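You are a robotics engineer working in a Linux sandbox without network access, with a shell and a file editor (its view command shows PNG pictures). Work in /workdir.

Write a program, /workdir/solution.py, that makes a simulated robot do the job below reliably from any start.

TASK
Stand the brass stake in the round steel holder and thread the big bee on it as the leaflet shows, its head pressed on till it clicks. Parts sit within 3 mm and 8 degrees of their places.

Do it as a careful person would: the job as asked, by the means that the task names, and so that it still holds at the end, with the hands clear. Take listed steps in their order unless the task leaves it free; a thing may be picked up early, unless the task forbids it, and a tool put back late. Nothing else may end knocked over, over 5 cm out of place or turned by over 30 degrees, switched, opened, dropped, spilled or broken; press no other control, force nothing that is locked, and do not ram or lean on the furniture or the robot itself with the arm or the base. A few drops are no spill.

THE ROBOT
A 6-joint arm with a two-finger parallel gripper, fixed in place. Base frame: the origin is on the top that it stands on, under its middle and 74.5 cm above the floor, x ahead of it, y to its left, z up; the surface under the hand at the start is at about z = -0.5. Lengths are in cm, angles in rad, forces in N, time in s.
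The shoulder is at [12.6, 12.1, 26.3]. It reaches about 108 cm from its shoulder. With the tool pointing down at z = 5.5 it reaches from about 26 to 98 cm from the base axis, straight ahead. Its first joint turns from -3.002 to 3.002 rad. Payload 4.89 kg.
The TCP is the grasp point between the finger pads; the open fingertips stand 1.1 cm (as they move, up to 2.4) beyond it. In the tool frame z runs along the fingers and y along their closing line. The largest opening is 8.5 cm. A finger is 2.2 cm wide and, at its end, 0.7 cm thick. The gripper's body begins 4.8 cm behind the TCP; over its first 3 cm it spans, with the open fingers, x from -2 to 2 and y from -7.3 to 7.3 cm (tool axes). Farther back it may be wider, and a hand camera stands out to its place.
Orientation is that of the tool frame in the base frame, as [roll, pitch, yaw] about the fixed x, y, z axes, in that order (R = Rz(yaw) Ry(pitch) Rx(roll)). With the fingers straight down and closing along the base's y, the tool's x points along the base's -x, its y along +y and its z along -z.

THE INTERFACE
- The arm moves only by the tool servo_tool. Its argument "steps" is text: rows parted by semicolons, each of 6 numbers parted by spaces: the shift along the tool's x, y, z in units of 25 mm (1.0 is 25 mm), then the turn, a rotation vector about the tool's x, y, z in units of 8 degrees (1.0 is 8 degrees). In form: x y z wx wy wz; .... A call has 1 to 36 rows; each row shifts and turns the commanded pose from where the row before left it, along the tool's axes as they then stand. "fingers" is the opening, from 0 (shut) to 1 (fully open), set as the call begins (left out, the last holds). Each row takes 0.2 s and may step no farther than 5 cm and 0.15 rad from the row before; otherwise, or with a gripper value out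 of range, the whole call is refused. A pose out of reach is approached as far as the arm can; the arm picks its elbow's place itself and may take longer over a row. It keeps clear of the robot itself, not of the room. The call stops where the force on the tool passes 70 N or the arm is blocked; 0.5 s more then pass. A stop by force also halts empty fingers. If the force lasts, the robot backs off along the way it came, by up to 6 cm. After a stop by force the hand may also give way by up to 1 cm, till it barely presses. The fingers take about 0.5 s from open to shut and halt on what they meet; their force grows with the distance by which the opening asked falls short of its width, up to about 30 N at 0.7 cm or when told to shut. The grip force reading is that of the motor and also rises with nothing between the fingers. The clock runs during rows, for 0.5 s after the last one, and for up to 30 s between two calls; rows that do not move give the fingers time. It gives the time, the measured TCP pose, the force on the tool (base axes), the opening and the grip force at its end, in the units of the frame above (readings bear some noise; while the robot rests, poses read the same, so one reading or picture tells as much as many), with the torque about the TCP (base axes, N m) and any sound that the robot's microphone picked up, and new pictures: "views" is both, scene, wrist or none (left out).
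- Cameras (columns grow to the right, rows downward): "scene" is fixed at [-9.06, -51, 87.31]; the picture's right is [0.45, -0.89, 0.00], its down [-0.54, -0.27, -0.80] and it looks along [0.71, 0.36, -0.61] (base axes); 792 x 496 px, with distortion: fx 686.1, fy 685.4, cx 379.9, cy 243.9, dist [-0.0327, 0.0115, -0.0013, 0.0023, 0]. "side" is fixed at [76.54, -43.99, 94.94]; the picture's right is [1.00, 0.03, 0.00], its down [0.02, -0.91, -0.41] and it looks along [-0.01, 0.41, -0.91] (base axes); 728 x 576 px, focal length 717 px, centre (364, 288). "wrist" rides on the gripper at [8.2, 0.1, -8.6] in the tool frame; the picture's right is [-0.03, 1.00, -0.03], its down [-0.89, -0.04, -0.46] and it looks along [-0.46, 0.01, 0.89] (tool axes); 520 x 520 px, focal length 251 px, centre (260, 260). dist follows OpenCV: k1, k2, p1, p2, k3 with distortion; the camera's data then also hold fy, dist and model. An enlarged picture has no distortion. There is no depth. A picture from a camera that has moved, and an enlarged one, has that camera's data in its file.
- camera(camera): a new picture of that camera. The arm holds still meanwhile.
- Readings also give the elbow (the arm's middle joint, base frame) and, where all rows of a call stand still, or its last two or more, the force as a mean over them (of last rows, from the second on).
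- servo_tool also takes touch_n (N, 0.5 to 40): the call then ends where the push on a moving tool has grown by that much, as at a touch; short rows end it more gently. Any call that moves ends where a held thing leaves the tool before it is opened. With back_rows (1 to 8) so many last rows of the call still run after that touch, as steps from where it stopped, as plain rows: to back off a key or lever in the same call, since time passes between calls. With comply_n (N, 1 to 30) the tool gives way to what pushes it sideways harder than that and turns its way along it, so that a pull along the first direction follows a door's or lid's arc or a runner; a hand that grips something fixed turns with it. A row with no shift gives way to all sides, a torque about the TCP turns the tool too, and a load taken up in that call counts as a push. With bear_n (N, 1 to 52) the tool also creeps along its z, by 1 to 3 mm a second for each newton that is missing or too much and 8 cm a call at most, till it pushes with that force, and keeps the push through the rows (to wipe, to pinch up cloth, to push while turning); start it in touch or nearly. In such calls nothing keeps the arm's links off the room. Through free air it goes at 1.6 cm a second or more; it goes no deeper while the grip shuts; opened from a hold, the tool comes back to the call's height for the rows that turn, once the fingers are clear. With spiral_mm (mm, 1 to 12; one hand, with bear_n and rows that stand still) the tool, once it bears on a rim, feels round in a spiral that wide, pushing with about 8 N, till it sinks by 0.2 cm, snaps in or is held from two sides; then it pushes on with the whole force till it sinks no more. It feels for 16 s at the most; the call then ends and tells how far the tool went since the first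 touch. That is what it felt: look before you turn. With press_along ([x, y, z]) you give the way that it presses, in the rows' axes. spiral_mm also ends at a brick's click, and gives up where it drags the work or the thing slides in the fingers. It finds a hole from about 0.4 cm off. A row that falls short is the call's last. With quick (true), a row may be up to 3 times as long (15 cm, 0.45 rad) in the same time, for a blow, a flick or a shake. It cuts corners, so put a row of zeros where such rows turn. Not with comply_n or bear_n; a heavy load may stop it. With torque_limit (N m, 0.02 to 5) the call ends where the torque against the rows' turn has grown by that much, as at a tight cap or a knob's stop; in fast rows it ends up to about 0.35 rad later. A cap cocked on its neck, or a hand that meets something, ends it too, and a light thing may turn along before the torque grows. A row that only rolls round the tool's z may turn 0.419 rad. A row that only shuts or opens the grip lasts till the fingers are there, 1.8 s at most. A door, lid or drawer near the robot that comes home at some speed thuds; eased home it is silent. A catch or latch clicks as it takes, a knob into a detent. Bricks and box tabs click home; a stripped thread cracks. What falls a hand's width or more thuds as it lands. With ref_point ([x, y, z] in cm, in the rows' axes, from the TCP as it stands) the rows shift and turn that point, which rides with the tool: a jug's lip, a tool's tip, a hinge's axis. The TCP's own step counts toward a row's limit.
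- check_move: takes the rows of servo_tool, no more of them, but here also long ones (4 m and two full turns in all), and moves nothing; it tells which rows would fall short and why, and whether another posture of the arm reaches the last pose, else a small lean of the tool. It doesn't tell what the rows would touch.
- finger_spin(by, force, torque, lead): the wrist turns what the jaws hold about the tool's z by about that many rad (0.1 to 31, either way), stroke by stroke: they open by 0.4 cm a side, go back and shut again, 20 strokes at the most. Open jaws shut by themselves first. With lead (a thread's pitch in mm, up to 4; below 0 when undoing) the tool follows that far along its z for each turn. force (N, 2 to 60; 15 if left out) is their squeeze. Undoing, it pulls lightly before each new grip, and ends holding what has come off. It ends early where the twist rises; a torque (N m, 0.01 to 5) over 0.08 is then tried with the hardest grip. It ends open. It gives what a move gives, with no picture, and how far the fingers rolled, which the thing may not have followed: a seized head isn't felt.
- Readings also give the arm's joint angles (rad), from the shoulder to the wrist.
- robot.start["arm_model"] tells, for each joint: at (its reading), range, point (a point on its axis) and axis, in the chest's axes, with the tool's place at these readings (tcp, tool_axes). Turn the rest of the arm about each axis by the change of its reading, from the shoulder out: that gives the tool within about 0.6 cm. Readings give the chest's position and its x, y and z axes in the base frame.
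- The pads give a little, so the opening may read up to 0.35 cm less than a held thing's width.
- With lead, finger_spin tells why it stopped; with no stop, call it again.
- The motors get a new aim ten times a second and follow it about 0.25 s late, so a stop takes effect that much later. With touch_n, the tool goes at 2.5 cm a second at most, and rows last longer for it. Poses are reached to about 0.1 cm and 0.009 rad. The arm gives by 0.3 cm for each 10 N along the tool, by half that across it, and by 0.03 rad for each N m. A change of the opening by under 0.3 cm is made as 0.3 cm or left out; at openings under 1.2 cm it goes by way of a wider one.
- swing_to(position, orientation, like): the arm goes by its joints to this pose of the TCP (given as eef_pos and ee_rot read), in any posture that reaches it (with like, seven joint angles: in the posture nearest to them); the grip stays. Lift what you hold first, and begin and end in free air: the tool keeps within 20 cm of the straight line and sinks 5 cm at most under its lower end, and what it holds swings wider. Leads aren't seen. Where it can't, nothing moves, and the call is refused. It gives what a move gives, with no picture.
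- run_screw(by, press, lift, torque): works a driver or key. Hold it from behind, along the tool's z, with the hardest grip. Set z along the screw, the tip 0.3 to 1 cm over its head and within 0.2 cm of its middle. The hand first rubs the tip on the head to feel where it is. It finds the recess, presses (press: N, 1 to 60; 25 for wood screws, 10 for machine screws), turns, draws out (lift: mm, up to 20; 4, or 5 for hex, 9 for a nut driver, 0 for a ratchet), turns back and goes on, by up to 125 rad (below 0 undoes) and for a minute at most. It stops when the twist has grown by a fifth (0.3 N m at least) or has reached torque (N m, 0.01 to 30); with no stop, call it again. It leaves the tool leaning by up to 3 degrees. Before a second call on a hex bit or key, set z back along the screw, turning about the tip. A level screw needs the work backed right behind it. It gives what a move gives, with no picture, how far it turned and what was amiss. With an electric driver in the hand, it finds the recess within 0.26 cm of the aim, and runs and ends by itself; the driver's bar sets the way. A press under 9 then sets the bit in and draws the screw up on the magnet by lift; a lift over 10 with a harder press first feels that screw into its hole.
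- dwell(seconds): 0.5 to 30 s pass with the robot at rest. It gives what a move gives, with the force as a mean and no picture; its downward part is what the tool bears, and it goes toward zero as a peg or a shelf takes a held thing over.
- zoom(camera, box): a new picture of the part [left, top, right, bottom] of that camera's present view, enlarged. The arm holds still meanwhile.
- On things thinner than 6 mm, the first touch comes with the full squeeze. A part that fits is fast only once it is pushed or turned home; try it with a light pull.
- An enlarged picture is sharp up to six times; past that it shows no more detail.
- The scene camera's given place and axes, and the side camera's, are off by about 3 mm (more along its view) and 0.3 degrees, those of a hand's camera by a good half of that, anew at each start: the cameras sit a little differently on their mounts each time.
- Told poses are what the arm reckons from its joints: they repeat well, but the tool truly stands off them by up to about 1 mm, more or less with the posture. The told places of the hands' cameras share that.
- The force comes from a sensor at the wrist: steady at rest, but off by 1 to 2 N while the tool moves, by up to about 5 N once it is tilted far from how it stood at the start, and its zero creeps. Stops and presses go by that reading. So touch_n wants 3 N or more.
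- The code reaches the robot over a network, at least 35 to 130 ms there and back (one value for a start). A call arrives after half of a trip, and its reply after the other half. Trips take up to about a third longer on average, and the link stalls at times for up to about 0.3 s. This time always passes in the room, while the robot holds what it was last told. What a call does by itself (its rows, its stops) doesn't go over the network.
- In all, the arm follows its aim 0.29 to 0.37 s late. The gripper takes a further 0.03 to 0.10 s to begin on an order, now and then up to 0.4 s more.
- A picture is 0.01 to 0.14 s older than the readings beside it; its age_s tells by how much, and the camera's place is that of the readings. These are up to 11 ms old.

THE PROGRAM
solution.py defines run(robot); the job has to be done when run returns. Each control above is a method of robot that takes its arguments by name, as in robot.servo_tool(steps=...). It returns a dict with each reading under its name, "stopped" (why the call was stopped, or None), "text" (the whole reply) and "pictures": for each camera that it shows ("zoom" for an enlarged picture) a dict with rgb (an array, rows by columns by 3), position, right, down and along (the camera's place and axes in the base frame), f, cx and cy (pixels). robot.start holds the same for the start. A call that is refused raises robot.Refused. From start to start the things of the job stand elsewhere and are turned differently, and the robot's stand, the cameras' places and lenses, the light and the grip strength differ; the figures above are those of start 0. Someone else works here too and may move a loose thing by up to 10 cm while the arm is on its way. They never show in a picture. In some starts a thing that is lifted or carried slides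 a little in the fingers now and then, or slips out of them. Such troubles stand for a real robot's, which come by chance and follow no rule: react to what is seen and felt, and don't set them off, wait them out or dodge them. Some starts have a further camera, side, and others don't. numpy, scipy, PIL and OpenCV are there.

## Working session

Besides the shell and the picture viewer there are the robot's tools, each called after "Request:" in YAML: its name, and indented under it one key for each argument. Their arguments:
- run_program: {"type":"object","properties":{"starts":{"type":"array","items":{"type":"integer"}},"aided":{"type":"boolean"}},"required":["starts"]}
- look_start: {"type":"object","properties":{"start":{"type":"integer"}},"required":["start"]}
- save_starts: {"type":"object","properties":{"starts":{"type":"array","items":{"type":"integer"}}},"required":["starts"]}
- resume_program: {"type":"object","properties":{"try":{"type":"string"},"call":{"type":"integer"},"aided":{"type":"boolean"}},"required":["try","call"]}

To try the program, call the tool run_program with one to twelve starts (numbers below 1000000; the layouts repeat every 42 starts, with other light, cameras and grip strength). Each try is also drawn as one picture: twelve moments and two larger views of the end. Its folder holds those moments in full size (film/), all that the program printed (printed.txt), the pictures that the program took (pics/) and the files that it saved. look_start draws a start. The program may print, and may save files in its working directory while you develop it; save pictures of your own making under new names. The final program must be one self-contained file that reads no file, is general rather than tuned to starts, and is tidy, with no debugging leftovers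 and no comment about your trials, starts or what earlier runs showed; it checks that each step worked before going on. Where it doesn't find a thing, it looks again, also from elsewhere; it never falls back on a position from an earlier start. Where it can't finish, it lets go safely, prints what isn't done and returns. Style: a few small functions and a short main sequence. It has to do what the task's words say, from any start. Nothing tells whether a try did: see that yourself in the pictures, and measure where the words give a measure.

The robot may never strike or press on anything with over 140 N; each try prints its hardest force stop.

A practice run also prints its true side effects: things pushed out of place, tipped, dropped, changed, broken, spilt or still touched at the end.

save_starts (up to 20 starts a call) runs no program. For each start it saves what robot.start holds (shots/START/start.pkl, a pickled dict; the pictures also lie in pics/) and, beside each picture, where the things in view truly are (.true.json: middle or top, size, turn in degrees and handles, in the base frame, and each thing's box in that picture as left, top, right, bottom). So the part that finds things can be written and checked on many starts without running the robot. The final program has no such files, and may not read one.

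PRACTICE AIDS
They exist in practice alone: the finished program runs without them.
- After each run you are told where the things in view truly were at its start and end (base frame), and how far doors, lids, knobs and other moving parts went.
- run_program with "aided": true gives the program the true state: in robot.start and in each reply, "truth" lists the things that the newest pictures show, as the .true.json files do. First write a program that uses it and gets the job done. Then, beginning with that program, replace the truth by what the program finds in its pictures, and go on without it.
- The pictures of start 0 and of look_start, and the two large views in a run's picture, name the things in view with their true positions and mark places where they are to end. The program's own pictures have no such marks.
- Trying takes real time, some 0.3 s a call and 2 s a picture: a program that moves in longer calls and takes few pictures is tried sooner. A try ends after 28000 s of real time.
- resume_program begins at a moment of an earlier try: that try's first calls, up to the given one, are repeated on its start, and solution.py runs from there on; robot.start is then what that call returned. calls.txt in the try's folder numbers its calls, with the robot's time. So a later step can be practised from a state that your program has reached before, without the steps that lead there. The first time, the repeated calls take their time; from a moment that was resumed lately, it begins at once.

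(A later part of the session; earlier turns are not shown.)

```bash
cd /workdir; cat src/40_arm.py; cat my/op.py
```

```text
# ---------------------------------------------------------------- the arm

SHOULDER = np.array([6.0, 0.0, 26.3])
TRAVEL_HEIGHT = 31.0
GIVE = 0.03  # of the arm, per newton
MOST_SWING = 1.87  # of the first joint, before the upper arm meets the mast of its stand


def posture(tool):
    """For tool poses: points along the wrist and forearm, the reach to spare and the last joint's angle."""
    x, z = tool[..., :3, 0], tool[..., :3, 2]
    wrist = tool[..., :3, 3] - 24.2 * z
    out = (wrist - SHOULDER) * [1, 1, 0]
    sine = 13.4 / norm(out, axis=-1, keepdims=True)
    left = unit(out) * sine + np.cross(UP, unit(out)) * np.sqrt(abs(1 - sine ** 2))
    back = unit(np.cross(left, z))
    forearm = wrist + 10 * back - 13.4 * left
    inward = (SHOULDER - forearm) / 81.7
    stretch = norm(inward, axis=-1)
    to_elbow = inward + np.cross(left, unit(inward)) * np.sqrt(np.maximum(1 - stretch ** 2, 0))[..., None]
    points = [wrist + 10 * back] + [forearm + d * to_elbow for d in (0, 9, 18)]
    roll = np.arctan2((np.cross(back, x) * z).sum(-1), (back * x).sum(-1))
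    return np.stack(points, -2), 81.7 * (1 - stretch), roll


def swing(tool):
    """The first joint's angle for tool poses."""
    return bearing((posture(tool)[0][..., 1, :] - SHOULDER).T)


def within_reach(tool, spare):
    """Tool poses moved clear of the mast, and drawn in toward the shoulder until this much reach is left."""
    tool = tool.copy()
    excess = (swing(tool) - np.clip(swing(tool), -MOST_SWING, MOST_SWING))[..., None]
    tool[..., :3, 3] -= excess * np.cross(UP, tool[..., :3, 3] - SHOULDER)
    lack = np.maximum(spare - posture(tool)[1], 0)[..., None]
    tool[..., :2, 3] -= 1.1 * lack * unit(tool[..., :2, 3] - SHOULDER[:2])
    return tool


def way_up(tool):
    """Poses from above a tool pose to the travelling height."""
    rise = np.zeros_like(tool)
    rise[..., 2, 3] = np.maximum(TRAVEL_HEIGHT - tool[..., 2, 3], 0)
    return [within_reach(tool + share * rise, 0.3 + 2 * share ** 2) for share in (0.15, 0.4, 0.7, 1)]


def path(start, goal, step):
    """Poses along a straight line, rolling the hand the way round that its last joint allows."""
    axis = np.cross(start[:3, 2], goal[:3, 2])
    tilt = np.arctan2(norm(axis), start[:3, 2] @ goal[:3, 2])
    roll = posture(goal)[2] - posture(start)[2]
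    roll += wrap(bearing((pose(turn=tilt * unit(axis)) @ start)[:3, :3].T @ goal[:3, 0]) - roll)
    way = goal[:3, 3] - start[:3, 3]
    count = int(max(norm(way) / step, np.hypot(tilt, roll) / 0.14)) + 1
    return [nudged(start, t * np.r_[way, tilt * unit(axis)]) @ pose(turn=t * roll * UP)
            for t in np.arange(1, count + 1) / count]


def crossing(start, goal):
    """Poses at the travelling height, from above one tool pose to above another."""
    return list(within_reach(np.array(path(way_up(start)[-1], way_up(goal)[-1], 3.8)), 0.3))


class Arm:
    """Moves the tool and takes pictures with the hand's camera."""

    def __init__(self, robot):
        self.robot = robot
        self.clicked = self.leaning = False
        self.unloaded = 0.0
        self.note(robot.start)
        self.view = robot.camera(camera="wrist")["pictures"]["wrist"]
        self.view_tool = self.goal = self.tool
        self.camera_error = np.zeros(3)
        self.held = None  # the thing in the fingers, with its pose in the tool frame
        self.taken_from = None

    def note(self, reply):
        self.reply = reply
        self.tool = pose(reply["eef_pos"], Rotation.from_euler("xyz", reply["ee_rot"]).as_rotvec())
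        self.width, self.push = reply["grip_width"], reply["wrist_force"][2] - self.unloaded
        self.hindrance = "the arm cannot get there" if "out of reach" in reply["text"] else reply["stopped"]
        leant, self.leaning = self.leaning, "leant on" in reply["text"]
        if self.leaning and not leant:
            self.hindrance = "the arm touched something"
        self.clicked |= any(sound in str(reply.get("heard")) for sound in ("snap", "click"))

    def tare(self):
        """Count the upward push on the tool, and listen for a click, from now on."""
        self.unloaded, self.push, self.clicked = self.unloaded + self.push, 0.0, False

    def move(self, *goals, step=4.0, **options):
        """Go through the poses; False if a touch, a force or the end of its reach stopped the arm."""
        poses, self.goal = [self.tool], goals[-1]
        for goal in goals:
            poses += path(poses[-1], goal, step)
        steps = [inv(a) @ b for a, b in zip(poses, poses[1:] + poses[-1:])]
        rows = [np.r_[s[:3, 3] / 2.5, Rotation.from_matrix(s[:3, :3]).as_rotvec(degrees=True) / 8] for s in steps]
        for first in range(0, len(rows), 36):
            text = ";".join(" ".join(f"{v:.5f}" for v in row) for row in rows[first:first + 36])
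            self.note(self.robot.servo_tool(steps=text, **options))
            if self.held and self.width < self.held.kind.radius:
                raise Trouble(f"the {self.release().kind.name} slipped out of the fingers")
            if self.hindrance:
                return False
        return True

    def go(self, *goals, **options):
        if not self.move(*goals, **options):
            raise Trouble(self.hindrance)

    def travel(self, goal, cramped=False, **options):
        """Rise, cross over and come down; into a cramped place, slowly and ready to stop at a touch."""
        self.go(*way_up(self.tool))
        across, descent = crossing(self.tool, goal), way_up(goal)[-2::-1] + [within_reach(goal, 0.3)]
        if cramped:
            self.go(*across, **options)
            self.go(*descent, touch_n=10)
        else:
            self.go(*across, *descent, **options)

    def swing_round(self, direction):
        """Rise, then turn about the shoulder till the hand is in this direction."""
        self.move(shifted(self.tool, max(TRAVEL_HEIGHT - self.tool[2, 3], 0) * UP))
        out = shifted(self.tool, -SHOULDER)
        self.move(*(pose(SHOULDER, turn * UP) @ out for turn in np.linspace(0, direction - bearing(out[:3, 3]), 12)))

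    def grip(self, opening):
        self.move(self.tool, fingers=float(np.clip(opening / 8.5, 0, 1)))

    def release(self):
        thing, self.held = self.held.carried_by(self.tool), None
        self.grip(max(self.width, 2 * thing.kind.radius) + 1.5)
        return thing

    def holding(self, place):
        """The tool pose that has the held thing at this place."""
        return place @ inv(self.held.frame)

    def look(self, points, margin):
        """A picture enlarged to show the points and a margin round them."""
        points = apply(self.view_tool @ inv(self.tool), np.atleast_2d(points))
        pixels, size = project(self.view, points), len(self.view["rgb"])
        pad = margin * self.view["f"] / abs((points - self.view["position"]) @ self.view["along"])[:, None]
        low, high = (pixels - pad).min(0), (pixels + pad).max(0)
        half = int(np.clip((high - low).max() / 2, size / 12 + 1, size / 2))
        centre = np.clip((low + high) / 2, half, size - half).astype(int)
        pic = self.robot.zoom(camera="wrist", box=np.r_[centre - half, centre + half].tolist())["pictures"]["zoom"]
        pic = dict(pic, position=pic["position"] - self.tool[:3, :3] @ self.camera_error)
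        return dict(pic, fingers=finger_mask(pic, self.tool, self.width))

    def look_past_held(self, points, margin):
        pic = self.look(points, margin)
        if self.held:
            frame = self.tool @ self.held.frame
            outline = apply(frame, self.held.kind.shape(apply(inv(frame), pic["position"]))[:, :3])
            blank_out(pic["fingers"], project(pic, outline))
        return pic

    def calibrate(self):
        """Find how the camera sits on its bracket from where it sees the open fingers."""
        if self.camera_error.any():
            return
        self.grip(8.5)
        pics = [self.look(apply(self.tool, (0, y, -0.4)), 2.8) for y in (4.6, -4.6)]
        pics = [dict(pic, fingers=0 * pic["fingers"]) for pic in pics]
        guesses = [self.tool @ pose(d * np.array([-0.68, 0, 0.73])) for d in np.arange(-0.8, 0.9, 0.2)]
        modes = freedom((0.8, 0.8, 0.5), axes=self.tool @ pose(turn=(0, -0.75, 0)))
        seen, quality = match(pics, pads_shape(8.5), guesses, modes, tries=len(guesses))
        if quality > 0.5:
            self.camera_error = (inv(self.tool) @ seen)[:3, 3]


def robot_balls(tools, opening):
    """Per tool pose, balls that enclose the hand and forearm; the eight at the fingers' ends come first."""
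    y, z = opening / 2, fingertip(opening)
    finger = [(x, y + 0.35, z - back, radius) for x in (0.6, -0.6) for back, radius in ((0.5, 0.55), (2, 0.65))]
    finger += [(0, y + 1.6, z - 4.8, 1.6), (0, 4 + 0.3 * y, -6.5, 2.1)]
    body = [(0, 0, -7, 3), (0, 0, -11, 4.2), (0, 0, -16, 4.5), (0, 0, -21, 5), (0, 0, -26, 6),
            (8, 0, -8.8, 3.2), (5.5, 0, -12, 2.6)]
    hand = np.array([(x, side * y, z, r) for x, y, z, r in finger for side in (1, -1)] + body)
    points = hand[:, :3] @ tools[:, :3, :3].transpose(0, 2, 1) + tools[:, None, :3, 3]
    radii = np.r_[hand[:, 3], 6.5, 6.5, 5, 5]
    return np.dstack([np.concatenate([points, posture(tools)[0]], 1), np.tile(radii, (len(tools), 1))])


def blank_out(mask, pixels):
    cv2.fillConvexPoly(mask, cv2.convexHull(pixels.astype(np.int32)), 1)


def finger_mask(pic, tool, opening):
    """Where the fingers hide the view."""
    mask = np.zeros(pic["rgb"].shape[:2], np.uint8)
    for side, (thick, near, far) in itertools.product((1, -1), ((0.75, -0.05, 3.8), (2.4, 3.0, 6.0))):
        corners = [(x, side * (opening / 2 + y), fingertip(opening) - z)
                   for x in (-1.15, 1.15) for y in (-0.03, thick) for z in (near, far)]
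        blank_out(mask, project(pic, apply(tool, corners)))
    return mask


"""opening moves on saved starts with an ideal arm: worst swing after the turn, roll, radius"""
from dev import *
class Done(BaseException): pass
class Fake:
    Refused=KeyError
    def __init__(s,st): s.start=st;s.T=tool_of(st);s.P=[]
    def camera(s,camera): return s.start
    def servo_tool(s,steps,**k):
        P=[]
        for r in steps.split(';'):
            r=np.array(r.split(),float);assert norm(r[:3])*2.5<=5 and np.radians(norm(r[3:])*8)<=.15
            s.T=s.T@pose(r[:3]*2.5,np.radians(r[3:]*8));P.append(s.T)
        s.P.append(np.array(P))
        return dict(s.start,eef_pos=s.T[:3,3],ee_rot=Rotation.from_matrix(s.T[:3,:3]).as_euler('xyz'))
    def zoom(s,**k): raise Done
R=[]
for s in sorted(int(os.path.basename(d)) for d in glob.glob('../shots/*')):
    f=Fake(start(s))
    try: run(f)
    except Done: pass
    A=np.concatenate(f.P[:2]);B=np.concatenate(f.P[3:]);C=np.r_[A,B]
    R.append((s,swing(A[0]),abs(swing(A)).max(),abs(swing(B)).max(),abs(posture(C)[2]).max(),posture(C)[1].min(),norm((C[:,:3,3]-24.2*C[:,:3,2]-SHOULDER)[:,:2],axis=1).min()))
R=np.array(R);print('start swing0 turn after roll spare radius');print(R.min(0),R.max(0),sep='\n');print(R[(R[:,2]>1.86)|(R[:,3]>1.86)|(R[:,5]<1)])
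```

```bash
cd /workdir; cat src/50_bench.py; cat my/ed.py; cat my/build.sh
```

```text
# ---------------------------------------------------------------- the table

CELL, MAP_REACH = 0.25, 135.0
MAP = np.moveaxis(np.mgrid[-MAP_REACH:MAP_REACH:CELL, -MAP_REACH:MAP_REACH:CELL, 0:1], 0, -1)[:, :, 0]


def table_bearing(table):
    """The direction in which the table stretches away from the arm."""
    out = MAP[table > 0] - SHOULDER * [1, 1, 0]
    out = out[abs(norm(out, axis=1) - 70) < 18]
    return bearing(np.median(unit(out), axis=0))


def patches(table, solid, smallest, share):
    """Middles and radii of the small patches of a map that have this share of table round them, largest first."""
    depth = cv2.GaussianBlur(CELL * cv2.distanceTransform(solid, cv2.DIST_L2, 5), (0, 0), 1)
    peaks = (depth == cv2.dilate(depth, np.ones((9, 9)))) & (depth > smallest) & (depth < 5)
    found = sorted(zip(MAP[peaks], depth[peaks]), key=lambda patch: -patch[1])
    return [(spot, size) for spot, size in found if share_round(table, spot, 1.3 * size + 0.8) > share]


def islands(table, thorough):
    """The patches that the table surrounds; if thorough, also those that touch something larger."""
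    solid = cv2.morphologyEx(1 - table, cv2.MORPH_CLOSE, np.ones((3, 3)))
    bumps = cv2.morphologyEx(solid, cv2.MORPH_TOPHAT, cv2.getStructuringElement(cv2.MORPH_ELLIPSE, (19, 19)))
    found = patches(table, solid, 0.45, 0.55)
    return found + [bump for bump in patches(table, bumps, 0.5, 0.35)
                    if thorough and all(norm(bump[0] - spot) > 1 for spot, _ in found)]


def share_round(table, spot, radius):
    return map_value(table, spot + circle(0, radius)).mean()


def map_value(layer, points):
    cells = np.moveaxis(points[..., :2] + MAP_REACH, -1, 0) / CELL
    return ndimage.map_coordinates(layer, cells, order=0, mode="nearest")


def signed_distance(free):
    free = np.uint8(free)
    return CELL * (cv2.distanceTransform(free, cv2.DIST_L2, 5) - cv2.distanceTransform(1 - free, cv2.DIST_L2, 5))


def without_inlets(room):
    """A map of distances in which the narrow gaps beside large things, such as the leaflets, are closed."""
    to_large_things = signed_distance(room > -6) - 6
    return np.minimum(room, signed_distance(to_large_things > 13) + 13)


class Bench:
    """What is known of the table: its height, the things on it and the room between them."""

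    def __init__(self, arm):
        self.arm = arm
        self.height, self.height_doubt = -0.5, 0.4
        self.bearing = 0.0
        self.things = []
        self.stake = None  # once it stands in the holder
        self.parts = []  # on the stake, with their poses in its frame
        self.mishaps = []  # tool poses at which something went wrong with the present part
        self.bare = self.room = self.headroom = self.tone = None
        self.variations = itertools.cycle([(0, 0), (-7, -5), (3, 3)])

    def bee(self):
        return [self.stake] + [part.carried_by(self.stake.frame) for part in self.parts] if self.stake else []

    def socket(self):
        """The stake's frame, as it stands or is to stand in the holder."""
        return self.stake.frame if self.stake else socket_of(self.find(HOLDER))

    def loose(self):
        return [thing for thing in self.things if thing.kind is not STAKE]

    def in_the_end(self):
        """Balls round what will be in the way once the bee stands, wherever its wings point."""
        stake = Thing(STAKE, self.socket())
        return balls_of(self.loose() + [stake] + [Thing(WINGS, f) for f in spun(shifted(stake.frame, 12.8 * UP), 6)])

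    def from_above(self, pic, mask, level=0.0):
        return sample(mask, project(pic, MAP + (self.height + level) * UP))

    def face_table(self):
        scene = self.arm.robot.camera(camera="scene")["pictures"]["scene"]
        self.bearing = table_bearing(self.from_above(scene, ground_masks(scene)[0]))
        self.arm.swing_round(self.bearing)

    def survey(self, sought=None):
        """Look over the table from a few places, other ones each time."""
        self.things, bare, free = [], 0, 0
        more, aside = next(self.variations)
        for ahead, left, farthest in ((52, 0, 62), (70, -3, 80), (84, -8, 115), (84, 6, 115)):
            place = apply(pose((SHOULDER[0], 0, TRAVEL_HEIGHT), self.bearing * UP), (ahead + more, left + aside, 0))
            self.arm.travel(hand_pose(place, self.bearing + np.pi, -0.15), fingers=1.0)
            self.arm.calibrate()
            pic = self.arm.look(place, 100)
            table, floor = ground_masks(pic)
            bare, free = bare | self.from_above(pic, table), free | self.from_above(pic, table | floor)
            self.tone = table_tone(tones(pic))
            self.identify(self.from_above(pic, table, 1.0), ahead + more - 12, farthest, sought)
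        self.bare, self.room = self.distances(bare), self.distances(free)
        self.headroom = without_inlets(self.room)

    def distances(self, area):
        """A map of the distance to the border of an area, in which known things count as part of it."""
        for x, y, _, radius in balls_of(self.things + self.bee()):
            area[np.hypot(MAP[..., 0] - x, MAP[..., 1] - y) < radius + 1] = 1
        return signed_distance(cv2.morphologyEx(area, cv2.MORPH_CLOSE, np.ones((5, 5))))

    def identify(self, table, nearest, farthest, sought):
        for spot, size in islands(table, sought is not None):
            balls = balls_of(self.things)
            known = (cdist([spot[:2]], balls[:, :2]) < balls[:, 3]).any()
            if known or not nearest < norm((spot - SHOULDER)[:2]) < farthest:
                continue
            spot = spot + self.height * UP
            pic = self.arm.look(spot + UP, 9)
            thing = recognise(pic, spot, size, self.tone, sought, self.height_doubt)
            doubt = thing and 0.9 - share_round(table, thing.frame[:3, 3], thing.kind.radius + 1.2)
            if thing and thing.quality > min(doubt, 0.7):
                self.things.append(thing)
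                if thing.kind in (REST, HOLDER) and not self.stake:
                    self.things += stake_standing_in(pic, thing)
                elif thing.kind is HOLDER and 2.5 < norm((thing.frame - self.stake.frame)[:2, 3]) < 12:
                    self.stake.frame[:2, 3] = thing.frame[:2, 3]

    def known(self, kind):
        return sorted((thing for thing in self.things if thing.kind is kind), key=lambda thing: -thing.quality)

    def search(self, *kinds):
        for _ in range(3):
            if not all(map(self.known, kinds)):
                self.survey(next(kind for kind in kinds if not self.known(kind)))

    def find(self, kind):
        self.search(kind)
        if not self.known(kind):
            raise Stuck(f"the {kind.name} is not to be found")
        return self.known(kind)[0]

    def free_spots(self):
        """A few roomy spots of the table within easy reach, the best first."""
        spots, balls = MAP[::6, ::6].reshape(-1, 3), np.r_[balls_of(self.things), self.in_the_end()]
        gaps = np.c_[map_value(self.bare, spots), cdist(spots[:, :2], balls[:, :2]) - balls[:, 3]].min(1)
        merit = np.minimum(gaps, 7) - 0.2 * np.maximum(abs(norm((spots - SHOULDER)[:, :2], axis=1) - 70) - 12, 0)
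        for _ in range(4):
            best = merit.argmax()
            if gaps[best] > 3:
                yield spots[best]
            merit[norm(spots - spots[best], axis=1) < 8] = -np.inf

    def free_places(self, thing):
        """Poses in which a thing could rest as it does now, at the free spots."""
        balls, here = balls_of(self.things + self.bee()), thing.grip_point() * [1, 1, 0]
        places = [place for spot in self.free_spots() for place in pose(spot) @ YAWS[::6] @ shifted(thing.frame, -here)]
        return [place for place in places if self.gaps(balls_of([Thing(thing.kind, place)]), balls).min() > 0.3]

    def gaps(self, balls, others):
        """The gap between each ball and what stands on the table."""
        points, radii = balls[..., :3], balls[..., 3]
        above = points[..., 2] - radii - self.height
        # What was not recognised counts as 3 cm high and as rising inward like a leaflet's face.
        slope = np.where(above > 3, above / 2 + 0.4 * radii, 0)
        unknown = map_value(self.headroom, points) + slope - radii
        # An inlet has upright sides. The arm stays out of it; the hand, being slimmer than its balls, may squeeze in.
        inlet = map_value(self.room, points) - radii
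        inlet = np.select([above < 3, above < 10], [inlet, np.maximum(inlet, 0.15 * (inlet + 2))], -np.inf)
        known = (cdist(points.reshape(-1, 3), others[:, :3]) - others[:, 3]).min(1, initial=99)
        return np.minimum(np.maximum(unknown, inlet), known.reshape(above.shape) - radii)

    def is_cramped(self, thing):
        return map_value(self.headroom, balls_of([thing])).min() < 6

    def clearance(self, tools, opening, others):
        """Per tool pose, the robot's least gap to the table and its things; far from the fingers it counts less."""
        balls = robot_balls(tools, opening)
        gaps = self.gaps(balls, others)
        gaps[:, 8:] = np.minimum(gaps[:, 8:], balls[:, 8:, 2] - balls[:, 8:, 3] - self.height)
        return (gaps / np.clip(norm(balls[..., :3] - tools[:, None, :3, 3], axis=-1) / 12, 1, 3)).min(1)

    def stereo(self, start, back, aside, points):
        """Two pictures of some points, taken past the fingers beside a tool pose, on either side if there is room."""
        arm, pics = self.arm, []
        sides = np.outer((aside, 0.75 * aside, 0.5 * aside, aside + 5), (1, -1)).ravel()
        aways = [np.maximum(start[:3, :3] @ (-back, side, -1.5), (-99, -99, 1)) for side in sides]
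        views = within_reach(np.array([shifted(start, away) for away in aways]), 0.4)
        sides = (inv(start) @ views)[:, 1, 3] / aside
        merit = np.minimum(self.clearance(views, arm.width, balls_of(self.things)), 0.5)
        merit -= np.maximum(0.1 * (1 - abs(sides)), 0.03 * (abs(sides) - 1))
        for _ in range(2):
            best = merit.argmax()
            merit[abs(sides - sides[best]) < 0.55] -= 10
            arm.move(views[best])
            pics.append(arm.look_past_held(points, 2.6))
        return pics

    def look_again(self, thing):
        """Measure a thing's pose from close by; a bead may prove to lie another way up."""
        kind, balls = thing.kind, balls_of([thing])
        pic = self.arm.look(balls[:, :3], balls[:, 3].max() + 1.3)
        seen = locate(pic, kind, [thing.frame], (1, 1, 0.1 * (kind is HOLDER)))
        for tilt in kind.rests if kind in (TAIL, YELLOW, BLACK, BARREL) else ():
            spot = thing.frame[:3, 3] - thing.rest_height() * UP
            other = locate(pic, kind, resting_poses(kind, tilt, spot), (1, 1, 0))
            seen = other if other.quality > seen.quality + 0.1 else seen
        if seen.quality < 0.35:
            raise Trouble(f"the {kind.name} is no longer where it was seen")
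        thing.frame = seen.frame

    def settle(self):
        for thing in self.things:
            thing.frame[2, 3] = self.height + thing.rest_height()


def sub(f,*pairs):
    p='/workdir/src/'+f+'.py';s=open(p).read()
    for a,b in zip(pairs[::2],pairs[1::2]):
        if isinstance(a,tuple):
            i=s.index(a[0]);j=s.index(a[1],i) if a[1] else len(s);s=s[:i]+b+s[j:]
        else:
            assert s.count(a)==1,(s.count(a),a);s=s.replace(a,b)
    open(p,'w').write(s)
#!/bin/bash
# usage: build.sh [extra files]
cd /workdir; cat src/*.py "$@" > solution.py; python -m py_compile solution.py && wc -l solution.py
```

```bash
cd /workdir; cat src/70_steps.py
```

```text
# ---------------------------------------------------------------- checking by sight

PERCH = 0.55  # how far above its seat the head rests on the stake's tip before it is pressed


def stack_shape(parts):
    """What shows of the stake and the topmost of its parts."""
    if not parts:
        return stake_top_shape
    top = parts[-1]
    shape = placed(hub_shape if top.kind is WINGS else top.kind.shape, top.frame)
    if top.kind is HEAD:
        return shape
    if top.kind is WINGS:  # their brass hub hardly shows against the yellow bead below
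        shape = together(shape, placed(turned(FLAT_PROFILE), parts[-2].frame))
    return together(shape, rod_shape(top.frame[2, 3] + top.rest_height(), TIP - 0.3), tip_shape)


def sight_part(pics, stake, part):
    """How well a part shows on the stake; measures which way the wings point."""
    frame, winged = stake.frame @ part.frame, part.kind is WINGS
    wobble = freedom((0.05, 0.05, 0.05), (0.1, 0.1, 0.3 * winged), frame)[::-1]
    guesses = frame @ np.array(spun(np.eye(4), 12 if winged else 1))
    seen, quality = match(pics, wing_ends_shape if winged else part.kind.shape, guesses, wobble, tries=3)
    if winged and quality > 0.3:
        part.frame = pose(part.frame[:3, 3], bearing((inv(stake.frame) @ seen)[:3, 0]) * UP)
    return quality


def sight_stake(bench, stake, parts=()):
    """Measure how the stake stands, and see that the topmost of its parts sits in its place."""
    shown = [part for part in parts if part.kind is WINGS or part is parts[-1]]
    points = apply(stake.frame, np.r_[[TIP * UP], balls_of(shown)[:, :3] if parts else [COLLAR_TOP * UP]])
    start = bench.arm.tool
    for back, aside in ((2, 5.5), (5, 8)):
        pics = bench.stereo(start, back, aside, points)
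        frame, quality = match(pics, stack_shape(parts), [stake.frame], SWAY)
        if quality > 0.3 and abs(frame[2, 3] - stake.rest_height() - bench.height) < 0.4:
            stake.frame = frame
            qualities = [quality] + [sight_part(pics, stake, part) for part in shown]
            if qualities[-1] > 0.3:
                return
    raise Trouble(f"the {parts[-1].kind.name if parts else 'stake'} is not seen in its place")


def sight_perched(bench, head):
    """Measure the stake by a head that is only partly on; gives how far the head has tipped toward a wing."""
    stake, guess = bench.stake.frame, bench.stake.frame @ shifted(head.frame, PERCH * UP)
    pics = bench.stereo(bench.arm.tool, 2, 5.5, guess[:3, 3])
    seen, _ = match(pics, skull_shape, [guess], freedom((1.5, 1.5, 0.3)))
    guesses = [seen @ pose(turn=(0.15 * a, 0.15 * b, 0)) for a in range(-1, 2) for b in range(-2, 3)]
    seen, quality = match(pics, head_shape, guesses, np.roll(freedom([0.1] * 3, (0.1, 0.1, 0.15)), 3, 0), len(guesses))
    if quality < 0.3 or abs(seen[2, 3] - guess[2, 3]) > 0.9:
        raise Trouble("the head is not seen on the stake")
    axis = unit(apply(seen, -PERCH * UP) - stake[:3, 3])
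    bench.stake.frame = nudged(stake, np.r_[0, 0, 0, np.cross(stake[:3, 2], axis)])
    return guess[:3, 0] @ (seen[:3, 2] - axis)


def slides(held):
    """The ways in which a thing may have slid and tipped between the pads."""
    if held.kind is STAKE:
        shifts, tips = -np.arange(-0.6, 3.4, 0.3)[:, None] * held.frame[:3, 2], np.linspace(-0.3, 0.3, 7)
    else:
        shifts, tips = np.arange(-0.6, 0.7, 0.2)[:, None] * UP, [0] if held.kind is HEAD else np.linspace(-0.2, 0.2, 5)
    return [pose(turn=(0, tip, 0)) @ pose(shift) for shift in shifts for tip in tips]


def turn_by_feelers(pic, head):
    """A head's pose, turned about its own axis to where its feelers show."""
    across = np.kron((1, 0), [pic["right"], pic["down"]])
    skull, _ = match([pic], skull_shape, [head], across * [[0.2], [0.5]])
    modes = np.r_[across * [[0.15], [0.1]], freedom((0, 0, 0), (0.03, 0.03, 0.1), head)]
    seen, quality = match([pic], together(feelers_shape, feeler_ends_shape), skull @ YAWS[np.arange(-7, 8)], modes, 4)
    return head @ pose(turn=bearing((inv(head) @ seen)[:3, 0]) * UP) if quality > 0.35 else head


def sight_held(arm):
    """Measure how the held thing sits in the fingers, where it may have slid; False if it isn't seen."""
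    kind, pivot = arm.held.kind, arm.tool @ pose(1.5 * UP)
    thing = arm.held.carried_by(arm.tool)
    pics = [arm.look(balls[:, :3], 2.8) for balls in np.array_split(balls_of([thing]), 1 + (kind is STAKE))]
    if kind is HEAD:
        thing.frame = turn_by_feelers(pics[0], thing.frame)
    shape = placed(kind.shape, inv(pivot) @ thing.frame)
    swivel = 0.25 * (kind is WINGS) * thing.frame[:3, 2]
    swivel = [np.r_[np.cross(swivel, (pivot - thing.frame)[:3, 3]), swivel]]
    tight = freedom((0.1, 0.1, 0), (0.02, 0.03, 0.02), pivot)[[1, 0, 2, 3, 4]]
    loose = freedom((0.7, 0.1, 0.3), (0.02, 0.06, 0.02), pivot)[[0, 4, 1, 2, 3, 5]]
    in_place = match(pics, shape, [pivot], np.r_[swivel, tight])
    slid = match(pics, shape, pivot @ slides(arm.held), np.r_[loose, swivel], tries=4)
    seen, quality = slid if slid[1] > in_place[1] + 0.12 else in_place
    if quality > 0.35:
        arm.held.frame = inv(arm.tool) @ seen @ inv(pivot) @ thing.frame
    return quality > 0.35


# ---------------------------------------------------------------- steps

def best_pose(bench, opening, *stages):
    """Which choice is best, given for each stage of a step the tool pose of each choice."""
    scores = sum(rating(bench, np.array(tools), opening, balls_of(bench.things)) for tools in stages)
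    if not np.isfinite(scores).any():
        raise Trouble("there is no room for the hand")
    return scores.argmax()


def feel_table(bench):
    """Take the table's height from the things on it, then more closely from a light touch."""
    arm = bench.arm
    spots = list(bench.free_spots())
    bench.height = np.median([thing.frame[2, 3] - thing.rest_height() for thing in bench.things])
    tools = [hand_pose(spot + (bench.height + fingertip(2)) * UP, turn, 0) for spot in spots for turn in TURNS]
    tool = tools[best_pose(bench, 2, tools)]
    arm.travel(shifted(tool, 6 * UP), fingers=2 / 8.5)
    if arm.move(shifted(tool, UP), touch_n=5):
        arm.move(shifted(tool, -UP), step=0.12, touch_n=4)
    felt = arm.tool[2, 3] - fingertip(arm.width)
    if arm.reply["stopped"] and abs(felt - bench.height) < 0.6:
        bench.height, bench.height_doubt = felt, 0.1


def approach(bench, thing, way):
    """Go above a thing and measure it; False if it turns out to need another grasp."""
    planned, tilt, opening = grasp_pose(thing, *way), thing.tilt(), opening_for(thing.kind, skew(thing, way[0]))
    bench.arm.travel(shifted(planned, 5 * UP), bench.is_cramped(thing), fingers=opening / 8.5)
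    if thing.is_planted():
        sight_stake(bench, thing)
    else:
        bench.look_again(thing)
    needed = grasp_pose(thing, *way)
    roomy = bench.clearance(needed[None], opening, balls_of(bench.things + bench.bee()))[0] > -0.2
    alike = norm((needed - planned)[:3, :3]) < 0.2 and abs(thing.tilt() - tilt) < 10
    return roomy and alike and posture(needed)[1] > 0.25


def pick(bench, thing, way):
    """Take hold of a thing from above it, and lift it."""
    arm, kind, goal, askew = bench.arm, thing.kind, grasp_pose(thing, *way), skew(thing, way[0])
    arm.go(shifted(goal, (5 if kind is STAKE else 3.5) * UP), touch_n=10)
    arm.move(goal, touch_n=5)
    if norm((arm.tool - goal)[:3, 3]) > 0.25:
        raise Trouble(f"the fingers met something on their way to the {kind.name}")
    arm.grip(0)
    if arm.width < kind.radius or abs(arm.width - 2 * kind.radius) > (2 if askew else 0.3):
        arm.grip(max(opening_for(kind, askew), arm.width + 0.5))
        raise Trouble(f"the fingers missed the {kind.name}")
    off_centre = apply(inv(arm.tool), thing.grip_point()) * [0, 1, 0]
    arm.held, arm.taken_from = thing.carried_by(pose(-off_centre) @ inv(arm.tool)), thing.frame
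    arm.go(shifted(arm.tool, 3.5 * (thing.frame[:3, 2] if thing.is_planted() else UP)), step=1.0)
    if thing.is_planted():
        sight_held(arm)


def carry(bench, goal):
    bench.arm.go(*low_route(bench, goal), within_reach(goal, 0.3))


def put_down(bench, place):
    """Set the held thing down and rise from it; gives the thing as it was left."""
    arm, goal = bench.arm, bench.arm.holding(place)
    hover = (3.5 if arm.held.kind is STAKE else 2) * UP
    carry(bench, shifted(goal, hover))
    sight_held(arm)
    goal = arm.holding(place) if arm.held.kind is STAKE else shifted(goal, (place - goal @ arm.held.frame)[:3, 3])
    arm.go(shifted(goal, hover))
    arm.move(goal, touch_n=4)
    thing = arm.release()
    arm.go(*way_up(arm.tool)[:1], step=1.0)
    return Thing(thing.kind, place)


def fetch(bench, thing, early=False):
    """Get a part into the fingers so that it can be mounted, setting it down on the way if need be.

    If it is too early for that, only stand it where it can be reached when its turn comes.
    """
    bench.settle()
    bench.things.remove(thing)
    for _ in range(6):
        way, stop = plan(bench, thing, early)
        if early and stop is None:
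            return bench.things.append(thing)
        if way is None:
            break
        grip = inv(thing.frame) @ grasp_pose(thing, *way)
        if approach(bench, thing, way):
            pick(bench, thing, way)
            if stop is None:
                return None
            # The hand keeps its planned pose, even if the thing proved to be rolled about its own axis.
            thing = put_down(bench, min(stop @ YAWS, key=lambda place: norm(bench.arm.holding(place) - stop @ grip)))
    raise Trouble(f"no grasp suits the {thing.kind.name}")


def lay_out(bench, kinds):
    """Before the bee is in the way, see that the parts still to come are upright and within reach."""
    for kind in dict.fromkeys(kinds):
        for thing in bench.known(kind)[:kinds.count(kind)]:
            fetch(bench, thing, early=True)


def press(arm, home, axis, rocks=()):
    """Push the head down the axis bit by bit, till it has clicked and bears, or won't go on or slides in the grip."""
    touch, rocks = None, iter(rocks)
    arm.move(home, touch_n=4)
    for _ in range(40):
        left = (arm.tool - home)[:3, 3] @ axis
        level = left + GIVE * arm.push
        touch = level if touch is None or arm.push < 4 else touch
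        sliding = arm.held and touch - level > 0.15
        if left < -1.2 or (arm.push > 9 if arm.clicked else arm.push > 45 or sliding):
            break
        if arm.push > 19:
            home = next(rocks, np.eye(4)) @ home
        arm.move(shifted(home, (left - 0.15) * axis))
    clicked = arm.clicked
    for _ in range(3):
        if arm.push > 5:
            arm.move(shifted(arm.tool, 1.3 * GIVE * arm.push * axis))
    if arm.clicked and not clicked:
        press(arm, home, axis)


def insert(bench, seat):
    """Bring the held part over its seat, lower it in and let it go."""
    arm, kind = bench.arm, bench.arm.held.kind
    entry = HOLE_DEPTH if kind is STAKE else TIP + kind.rests[0] - seat[2, 3]

    def above(height):
        return arm.holding(bench.socket() @ shifted(seat, height * UP))

    carry(bench, above(entry + 1.5))
    for attempt in range(5):
        if bench.stake:
            sight_stake(bench, bench.stake, bench.parts)
        else:
            bench.look_again(bench.find(HOLDER))
        if not sight_held(arm):
            raise Trouble(f"the {kind.name} sits badly in the fingers")
        aside = 0.2 * heading(2.1 * attempt) * (attempt > 1)
        arm.go(above(entry + 1.5), shifted(above(entry + 0.4), aside))
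        mouth, clear = above(entry), within_reach(above(entry + 2), 0.15)
        with suppress(Trouble):  # if it slips now, it may well fall into place
            if kind is HEAD:
                arm.tare()
                press(arm, above(0), bench.socket()[:3, 2])
            else:  # no deeper than keeps the stake's tip off the palm
                arm.move(shifted(above(max(entry - 6, 0.12)), aside), touch_n=4)
        if arm.held and (mouth - arm.tool)[2, 3] > (0.5 if kind is HEAD else 1.2):
            arm.release()
        arm.go(clear)
        if not arm.held:
            return
    raise Trouble(f"the {kind.name} does not go into its place")


def press_from_above(bench, head):
    """Right a head that is only partly on and press on its crown, with its feelers flat between the pads."""
    arm, pitch = bench.arm, sight_perched(bench, head)
    seat = bench.stake.frame @ head.frame
    tipped = seat @ pose(turn=(0, pitch, 0))
    grips = np.array([hand_pose((PERCH + 1.1) * UP, turn, lean) @ pose((0.7 * np.sign(lean), 0, -fingertip(0)))
                      for turn in (0, np.pi) for lean in LEANS])
    grip = grips[best_pose(bench, 1.6, seat @ grips, tipped @ grips)]
    arm.travel(shifted(tipped @ grip, 2.5 * UP), fingers=1.6 / 8.5)
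    arm.tare()
    arm.move(tipped @ grip, touch_n=4)
    arm.grip(0)
    arm.move(seat @ grip)
    rocks = [seat @ pose(turn=(0, -np.copysign(0.05, pitch) * n, 0)) @ inv(seat) for n in (1, 1, -3, -1, 5, -3)]
    press(arm, seat @ pose(-PERCH * UP) @ grip, seat[:3, 2], rocks)
    arm.grip(opening_for(HEAD))
    arm.go(within_reach(shifted(arm.tool, 2 * UP), 0.15))


def confirm(bench, part):
    """See that a part sits in its place, if need be from another side, and count it in."""
    arm, stake = bench.arm, bench.stake or Thing(STAKE, bench.socket())
    parts = [] if part.kind is STAKE else bench.parts + [part]
    bench.mishaps.append(arm.tool)
    try:
        sight_stake(bench, stake, parts)
    except Trouble:
        views = [hand_pose(apply(stake.frame, (TIP + 5) * UP), turn, lean) for turn in TURNS for lean in LEANS]
        arm.travel(views[best_pose(bench, arm.width, views)])
        sight_stake(bench, stake, parts)
    bench.stake, bench.parts = stake, parts


def mount(bench, kind):
    """Fetch the next part, put it in its place and see that it sits there."""
    fetch(bench, bench.find(kind))
    options = seats(bench, kind)
    tools = bench.arm.holding(bench.socket() @ options)
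    part = Thing(kind, options[best_pose(bench, opening_for(kind), tools)])
    insert(bench, part.frame)
    for _ in range(3):
        if kind is HEAD and not bench.arm.clicked:
            press_from_above(bench, part)
    confirm(bench, part)
    if kind is HEAD and not bench.arm.clicked:
        raise Stuck("the head does not click")


def clear_hands(bench):
    if bench.arm.held:
        put_down(bench, bench.arm.taken_from)
    bench.arm.go(*way_up(bench.arm.tool))


def note_setback(bench, trouble):
    print(f"Setback: {trouble}.")
    bench.mishaps.append(bench.arm.goal)


def get_to_know(bench):
    """Find the table, the things on it and its height."""
    for _ in range(3):
        try:
            bench.face_table()
            bench.survey()
            bench.find(HOLDER)
            return feel_table(bench)
        except (Trouble, bench.arm.robot.Refused) as trouble:
            note_setback(bench, trouble)
    raise Stuck("the table could not be looked over")


def keep_trying(bench, kind, *later):
    """Mount a part; after a mishap, put it back, look over the table again and start anew."""
    bench.mishaps.clear()
    for attempt in range(8):
        try:
            if attempt:
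                clear_hands(bench)
                bench.survey(kind)
            if not bench.stake:
                bench.search(kind, *later, HOLDER)
            if attempt or not bench.parts:
                lay_out(bench, later)
            return mount(bench, kind)
        except (Trouble, bench.arm.robot.Refused) as trouble:
            note_setback(bench, trouble)
    raise Stuck(f"the {kind.name} could not be put in its place")


def run(robot):
    bench, to_do = Bench(Arm(robot)), list(LEAFLET_ORDER)
    try:
        get_to_know(bench)
        while to_do:
            keep_trying(bench, *to_do)
            del to_do[0]
    except Stuck as reason:
        print(f"Not done: {reason}. Not in place: {', '.join(kind.name for kind in to_do)}.")
    with suppress(Trouble, robot.Refused):
        clear_hands(bench)
```

```bash
cd /workdir; cat src/60_plan.py; ls; ls runs 2>/dev/null | tail -15; cd my; python calls.py 053_start4231 0 12 | cut -c1-260
```

```text
# ---------------------------------------------------------------- choosing grasps

LEANS = np.radians([-60, -50, -40, -30, -20, -10, 0, 10, 20, 25, 30, 35, 40, 45, 50, 55, 60])
TURNS = np.radians(np.arange(0, 360, 10))


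def skew(thing, turn):
    """How far from square the fingers meet a thing when they come from this side."""
    return round(abs(wrap(2 * turn)) / 2, 3) if thing.lies() or thing.kind is WINGS else 0.0


def opening_for(kind, askew=False):
    return min(2 * kind.radius + (5 if askew else 1.1 if kind is WINGS else 1.5), 8.5)


def grasp_pose(thing, turn, lean):
    """Tool pose that takes a thing from a side, with the pads' lower corners just above its underside."""
    kind, frame, centre = thing.kind, thing.frame, thing.grip_point()
    if thing.is_planted():
        return shifted(frame, centre - frame[:3, 3]) @ hand_pose((0, 0, 0), turn, lean)
    sin, cos = np.sin(abs(lean) + 1e-6), np.cos(lean)
    spare = 0.4 if kind is HEAD and not thing.lies() else 0.13  # the head may creep up while it is pressed on
    height = thing.rest_height() + centre[2] - frame[2, 3] - spare
    ahead = min(height * (cos / sin - sin / cos) / 2, (1.1 - height * sin) / cos)
    if thing.lies() and kind is not STAKE and sin > 0.45 and not skew(thing, turn):
        ahead = max(ahead, 2.2 * cos - kind.rests[0] + 0.1)  # once it is upright, the pads must not reach below it
    across, depth = ahead * cos + height * sin - 1.1, height * cos - ahead * sin
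    facing = bearing(frame[:3, 2 if thing.lies() else 0])
    return (hand_pose(centre, facing + turn, lean)
            @ pose((-np.sign(lean) * across, 0, depth - fingertip(2 * kind.radius))))


def rating(bench, tools, opening, others):
    """How good tool poses are to work at and to rise from; minus infinity where they will not do."""
    _, spare, roll = posture(tools)
    lean = np.arccos(np.clip(-tools[:, 2, 2], -1, 1))
    score = 0.5 * np.minimum(spare - 2.5, 0) - lean ** 2 + 0.5 * np.minimum(tools[:, 2, 0], 0) - 0.05 * abs(roll)
    for mishap in bench.mishaps:
        score -= 3 * np.exp(-np.square((tools - mishap) / (0.6, 0.6, 0.6, 6)).sum((1, 2)))
    able = (spare > 0.4) & (abs(roll) < 2.98) & (abs(swing(tools)) < MOST_SWING)
    able &= (lean < 1.2) & (abs(tools[:, 2, 1]) < 0.15)
    gap = np.min([bench.clearance(t, opening, others) for t in [tools[able]] + way_up(tools[able])], axis=0)
    score[able] += np.where(gap > 0, 3 * np.minimum(gap - 1, 0), -np.inf)
    return np.where(able, score, -np.inf)


def is_clear(bench, tools):
    """Whether the hand can pass through these poses with the thing that it holds."""
    others, held = balls_of(bench.things + bench.bee()), balls_of(map(bench.arm.held.carried_by, tools))
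    return (abs(posture(tools)[2]).max() < 3 and bench.clearance(tools, bench.arm.width, others).min() > 0.8
            and bench.gaps(held, others).min() > 0.2 and (held[:, 2] - held[:, 3]).min() > bench.height + 1)


def low_route(bench, goal):
    """Poses that bring the held thing above a tool pose, keeping it low for as long as the way is clear."""
    start = bench.arm.tool
    way = (goal - start)[:3, 3]
    for rise, share in itertools.product((0, 2, 4, 7, 11, 15, 20), (0.8, 0.6, 0.4, 0.2, 0)):
        top, turned_hand = max(rise, way[2] + 2), shifted(goal, way * [share - 1, share - 1, -1])
        corners = [shifted(start, rise * UP), shifted(turned_hand, rise * UP), shifted(turned_hand, top * UP),
                   shifted(goal, (top - way[2]) * UP)]
        tools = within_reach(np.concatenate([path(a, b, 3.0) for a, b in zip(corners, corners[1:])]), 0.35)
        if is_clear(bench, tools):
            return [within_reach(corners[0], 0.35), *tools]
    return way_up(start) + crossing(start, goal) + way_up(goal)[::-1]


def seat_level(bench, kind):
    """Where along the stake the next part belongs."""
    if kind in (STAKE, HEAD):
        return TIP if kind is HEAD else 0.0
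    return COLLAR_TOP + sum(2 * part.rest_height() for part in bench.parts) + kind.rests[0]


def seats(bench, kind):
    """The poses in the stake's frame that the next part may have; the head faces the way the wings do."""
    turns = [bearing(part.frame[:3, 0]) for part in bench.parts if part.kind is WINGS and kind is HEAD] or TURNS
    return np.array([pose(seat_level(bench, kind) * UP, turn * UP) for turn in turns])


def plan(bench, thing, early):
    """The way to grasp a thing next, and where to set it down if it cannot go straight to its seat.

    If it is too early to mount it, it will have to get there past the bee that stands by then.
    """
    leans = LEANS[LEANS <= 0] if thing.is_planted() else LEANS  # else the fingers would hide the stake's foot
    kind, ways = thing.kind, list(itertools.product(TURNS, leans))
    grips = inv(thing.frame) @ np.array([grasp_pose(thing, *way) for way in ways])
    skews = np.array([skew(thing, turn) for turn, _ in ways])
    square = np.where(skews > 0, -np.inf, 0)
    now = then = balls_of(bench.things + bench.bee())

    def rated(places, others, askew=False):
        return np.reshape([rating(bench, p @ grips, opening_for(kind, askew), others) for p in places], (-1, len(ways)))

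    if kind is STAKE or thing.tilt() < 15:
        there = square + rated(bench.socket() @ seats(bench, kind), balls_of(bench.loose()))
        stops, then = [None] * len(there), bench.in_the_end() if early else now
    else:
        stops = bench.free_places(Thing(kind, kind.resting(0 if thing.lies() else 87, bench.height * UP)))
        there = square + rated(stops, now)
    scores = there + rated([thing.frame], then)
    if scores.max(initial=-np.inf) < -5 and not thing.is_planted():
        here = np.maximum(square + rated([thing.frame], now), rated([thing.frame], now, askew=True) - 4 * skews)
        here[:, skews > {WINGS: 0.55, HEAD: 1.6}.get(kind, 1.1)] = -np.inf
        handier = bench.free_places(thing)
        onward = (rated(handier, then) + there.max(0, initial=-np.inf)).max(1, keepdims=True)
        stops, scores = stops + handier, np.r_[scores, here + rated(handier, now) + onward - 1]
    if not np.isfinite(scores).any():
        return None, None
    stop, way = np.unravel_index(scores.argmax(), scores.shape)
    return ways[way], stops[stop]


__pycache__
my
pics
runs
shots
solution.py
src
start0
050_start4235
051_start4224
051_start4231
053_start12345
053_start123456
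053_start23456
053_start34567
053_start4231
053_start45678
053_start56789
053_start67890
053_start7013
053_start78901
053_start89012
053_start999999
0 0.0 1  [28.82, -25.97, 25.89] [0.0, 0.0, 0.0] 8.51  
1 camera 
2 camera 
3 1.7 3  [28.84, -25.95, 31.02] [0.5, 0.8, -0.9] 8.51  
4 4.9 13  [8.85, -34.41, 31.0] [0.7, 0.1, -1.0] 8.51  
5 6.6 5  [9.4, -34.41, 30.98] [0.7, 1.1, -0.9] 8.51  
6 7.8 12 {'fingers': 1.0} [9.0, -36.93, 31.03] [0.8, 0.9, 0.1] 8.51  
7 camera 
8 9.1 2  [9.0, -36.92, 31.03] [0.4, 1.2, 0.0] 8.51  
9 12.5 13  [9.01, -36.92, 31.02] [0.7, 1.3, 0.0] 8.51  
10 14.3 5  [9.01, -36.92, 31.03] [0.2, 1.1, 0.0] 8.51  
11 15.3 11 {'fingers': 1.0} [9.0, -36.92, 31.03] [0.6, 1.3, 0.0] 8.51  
12 camera 
```

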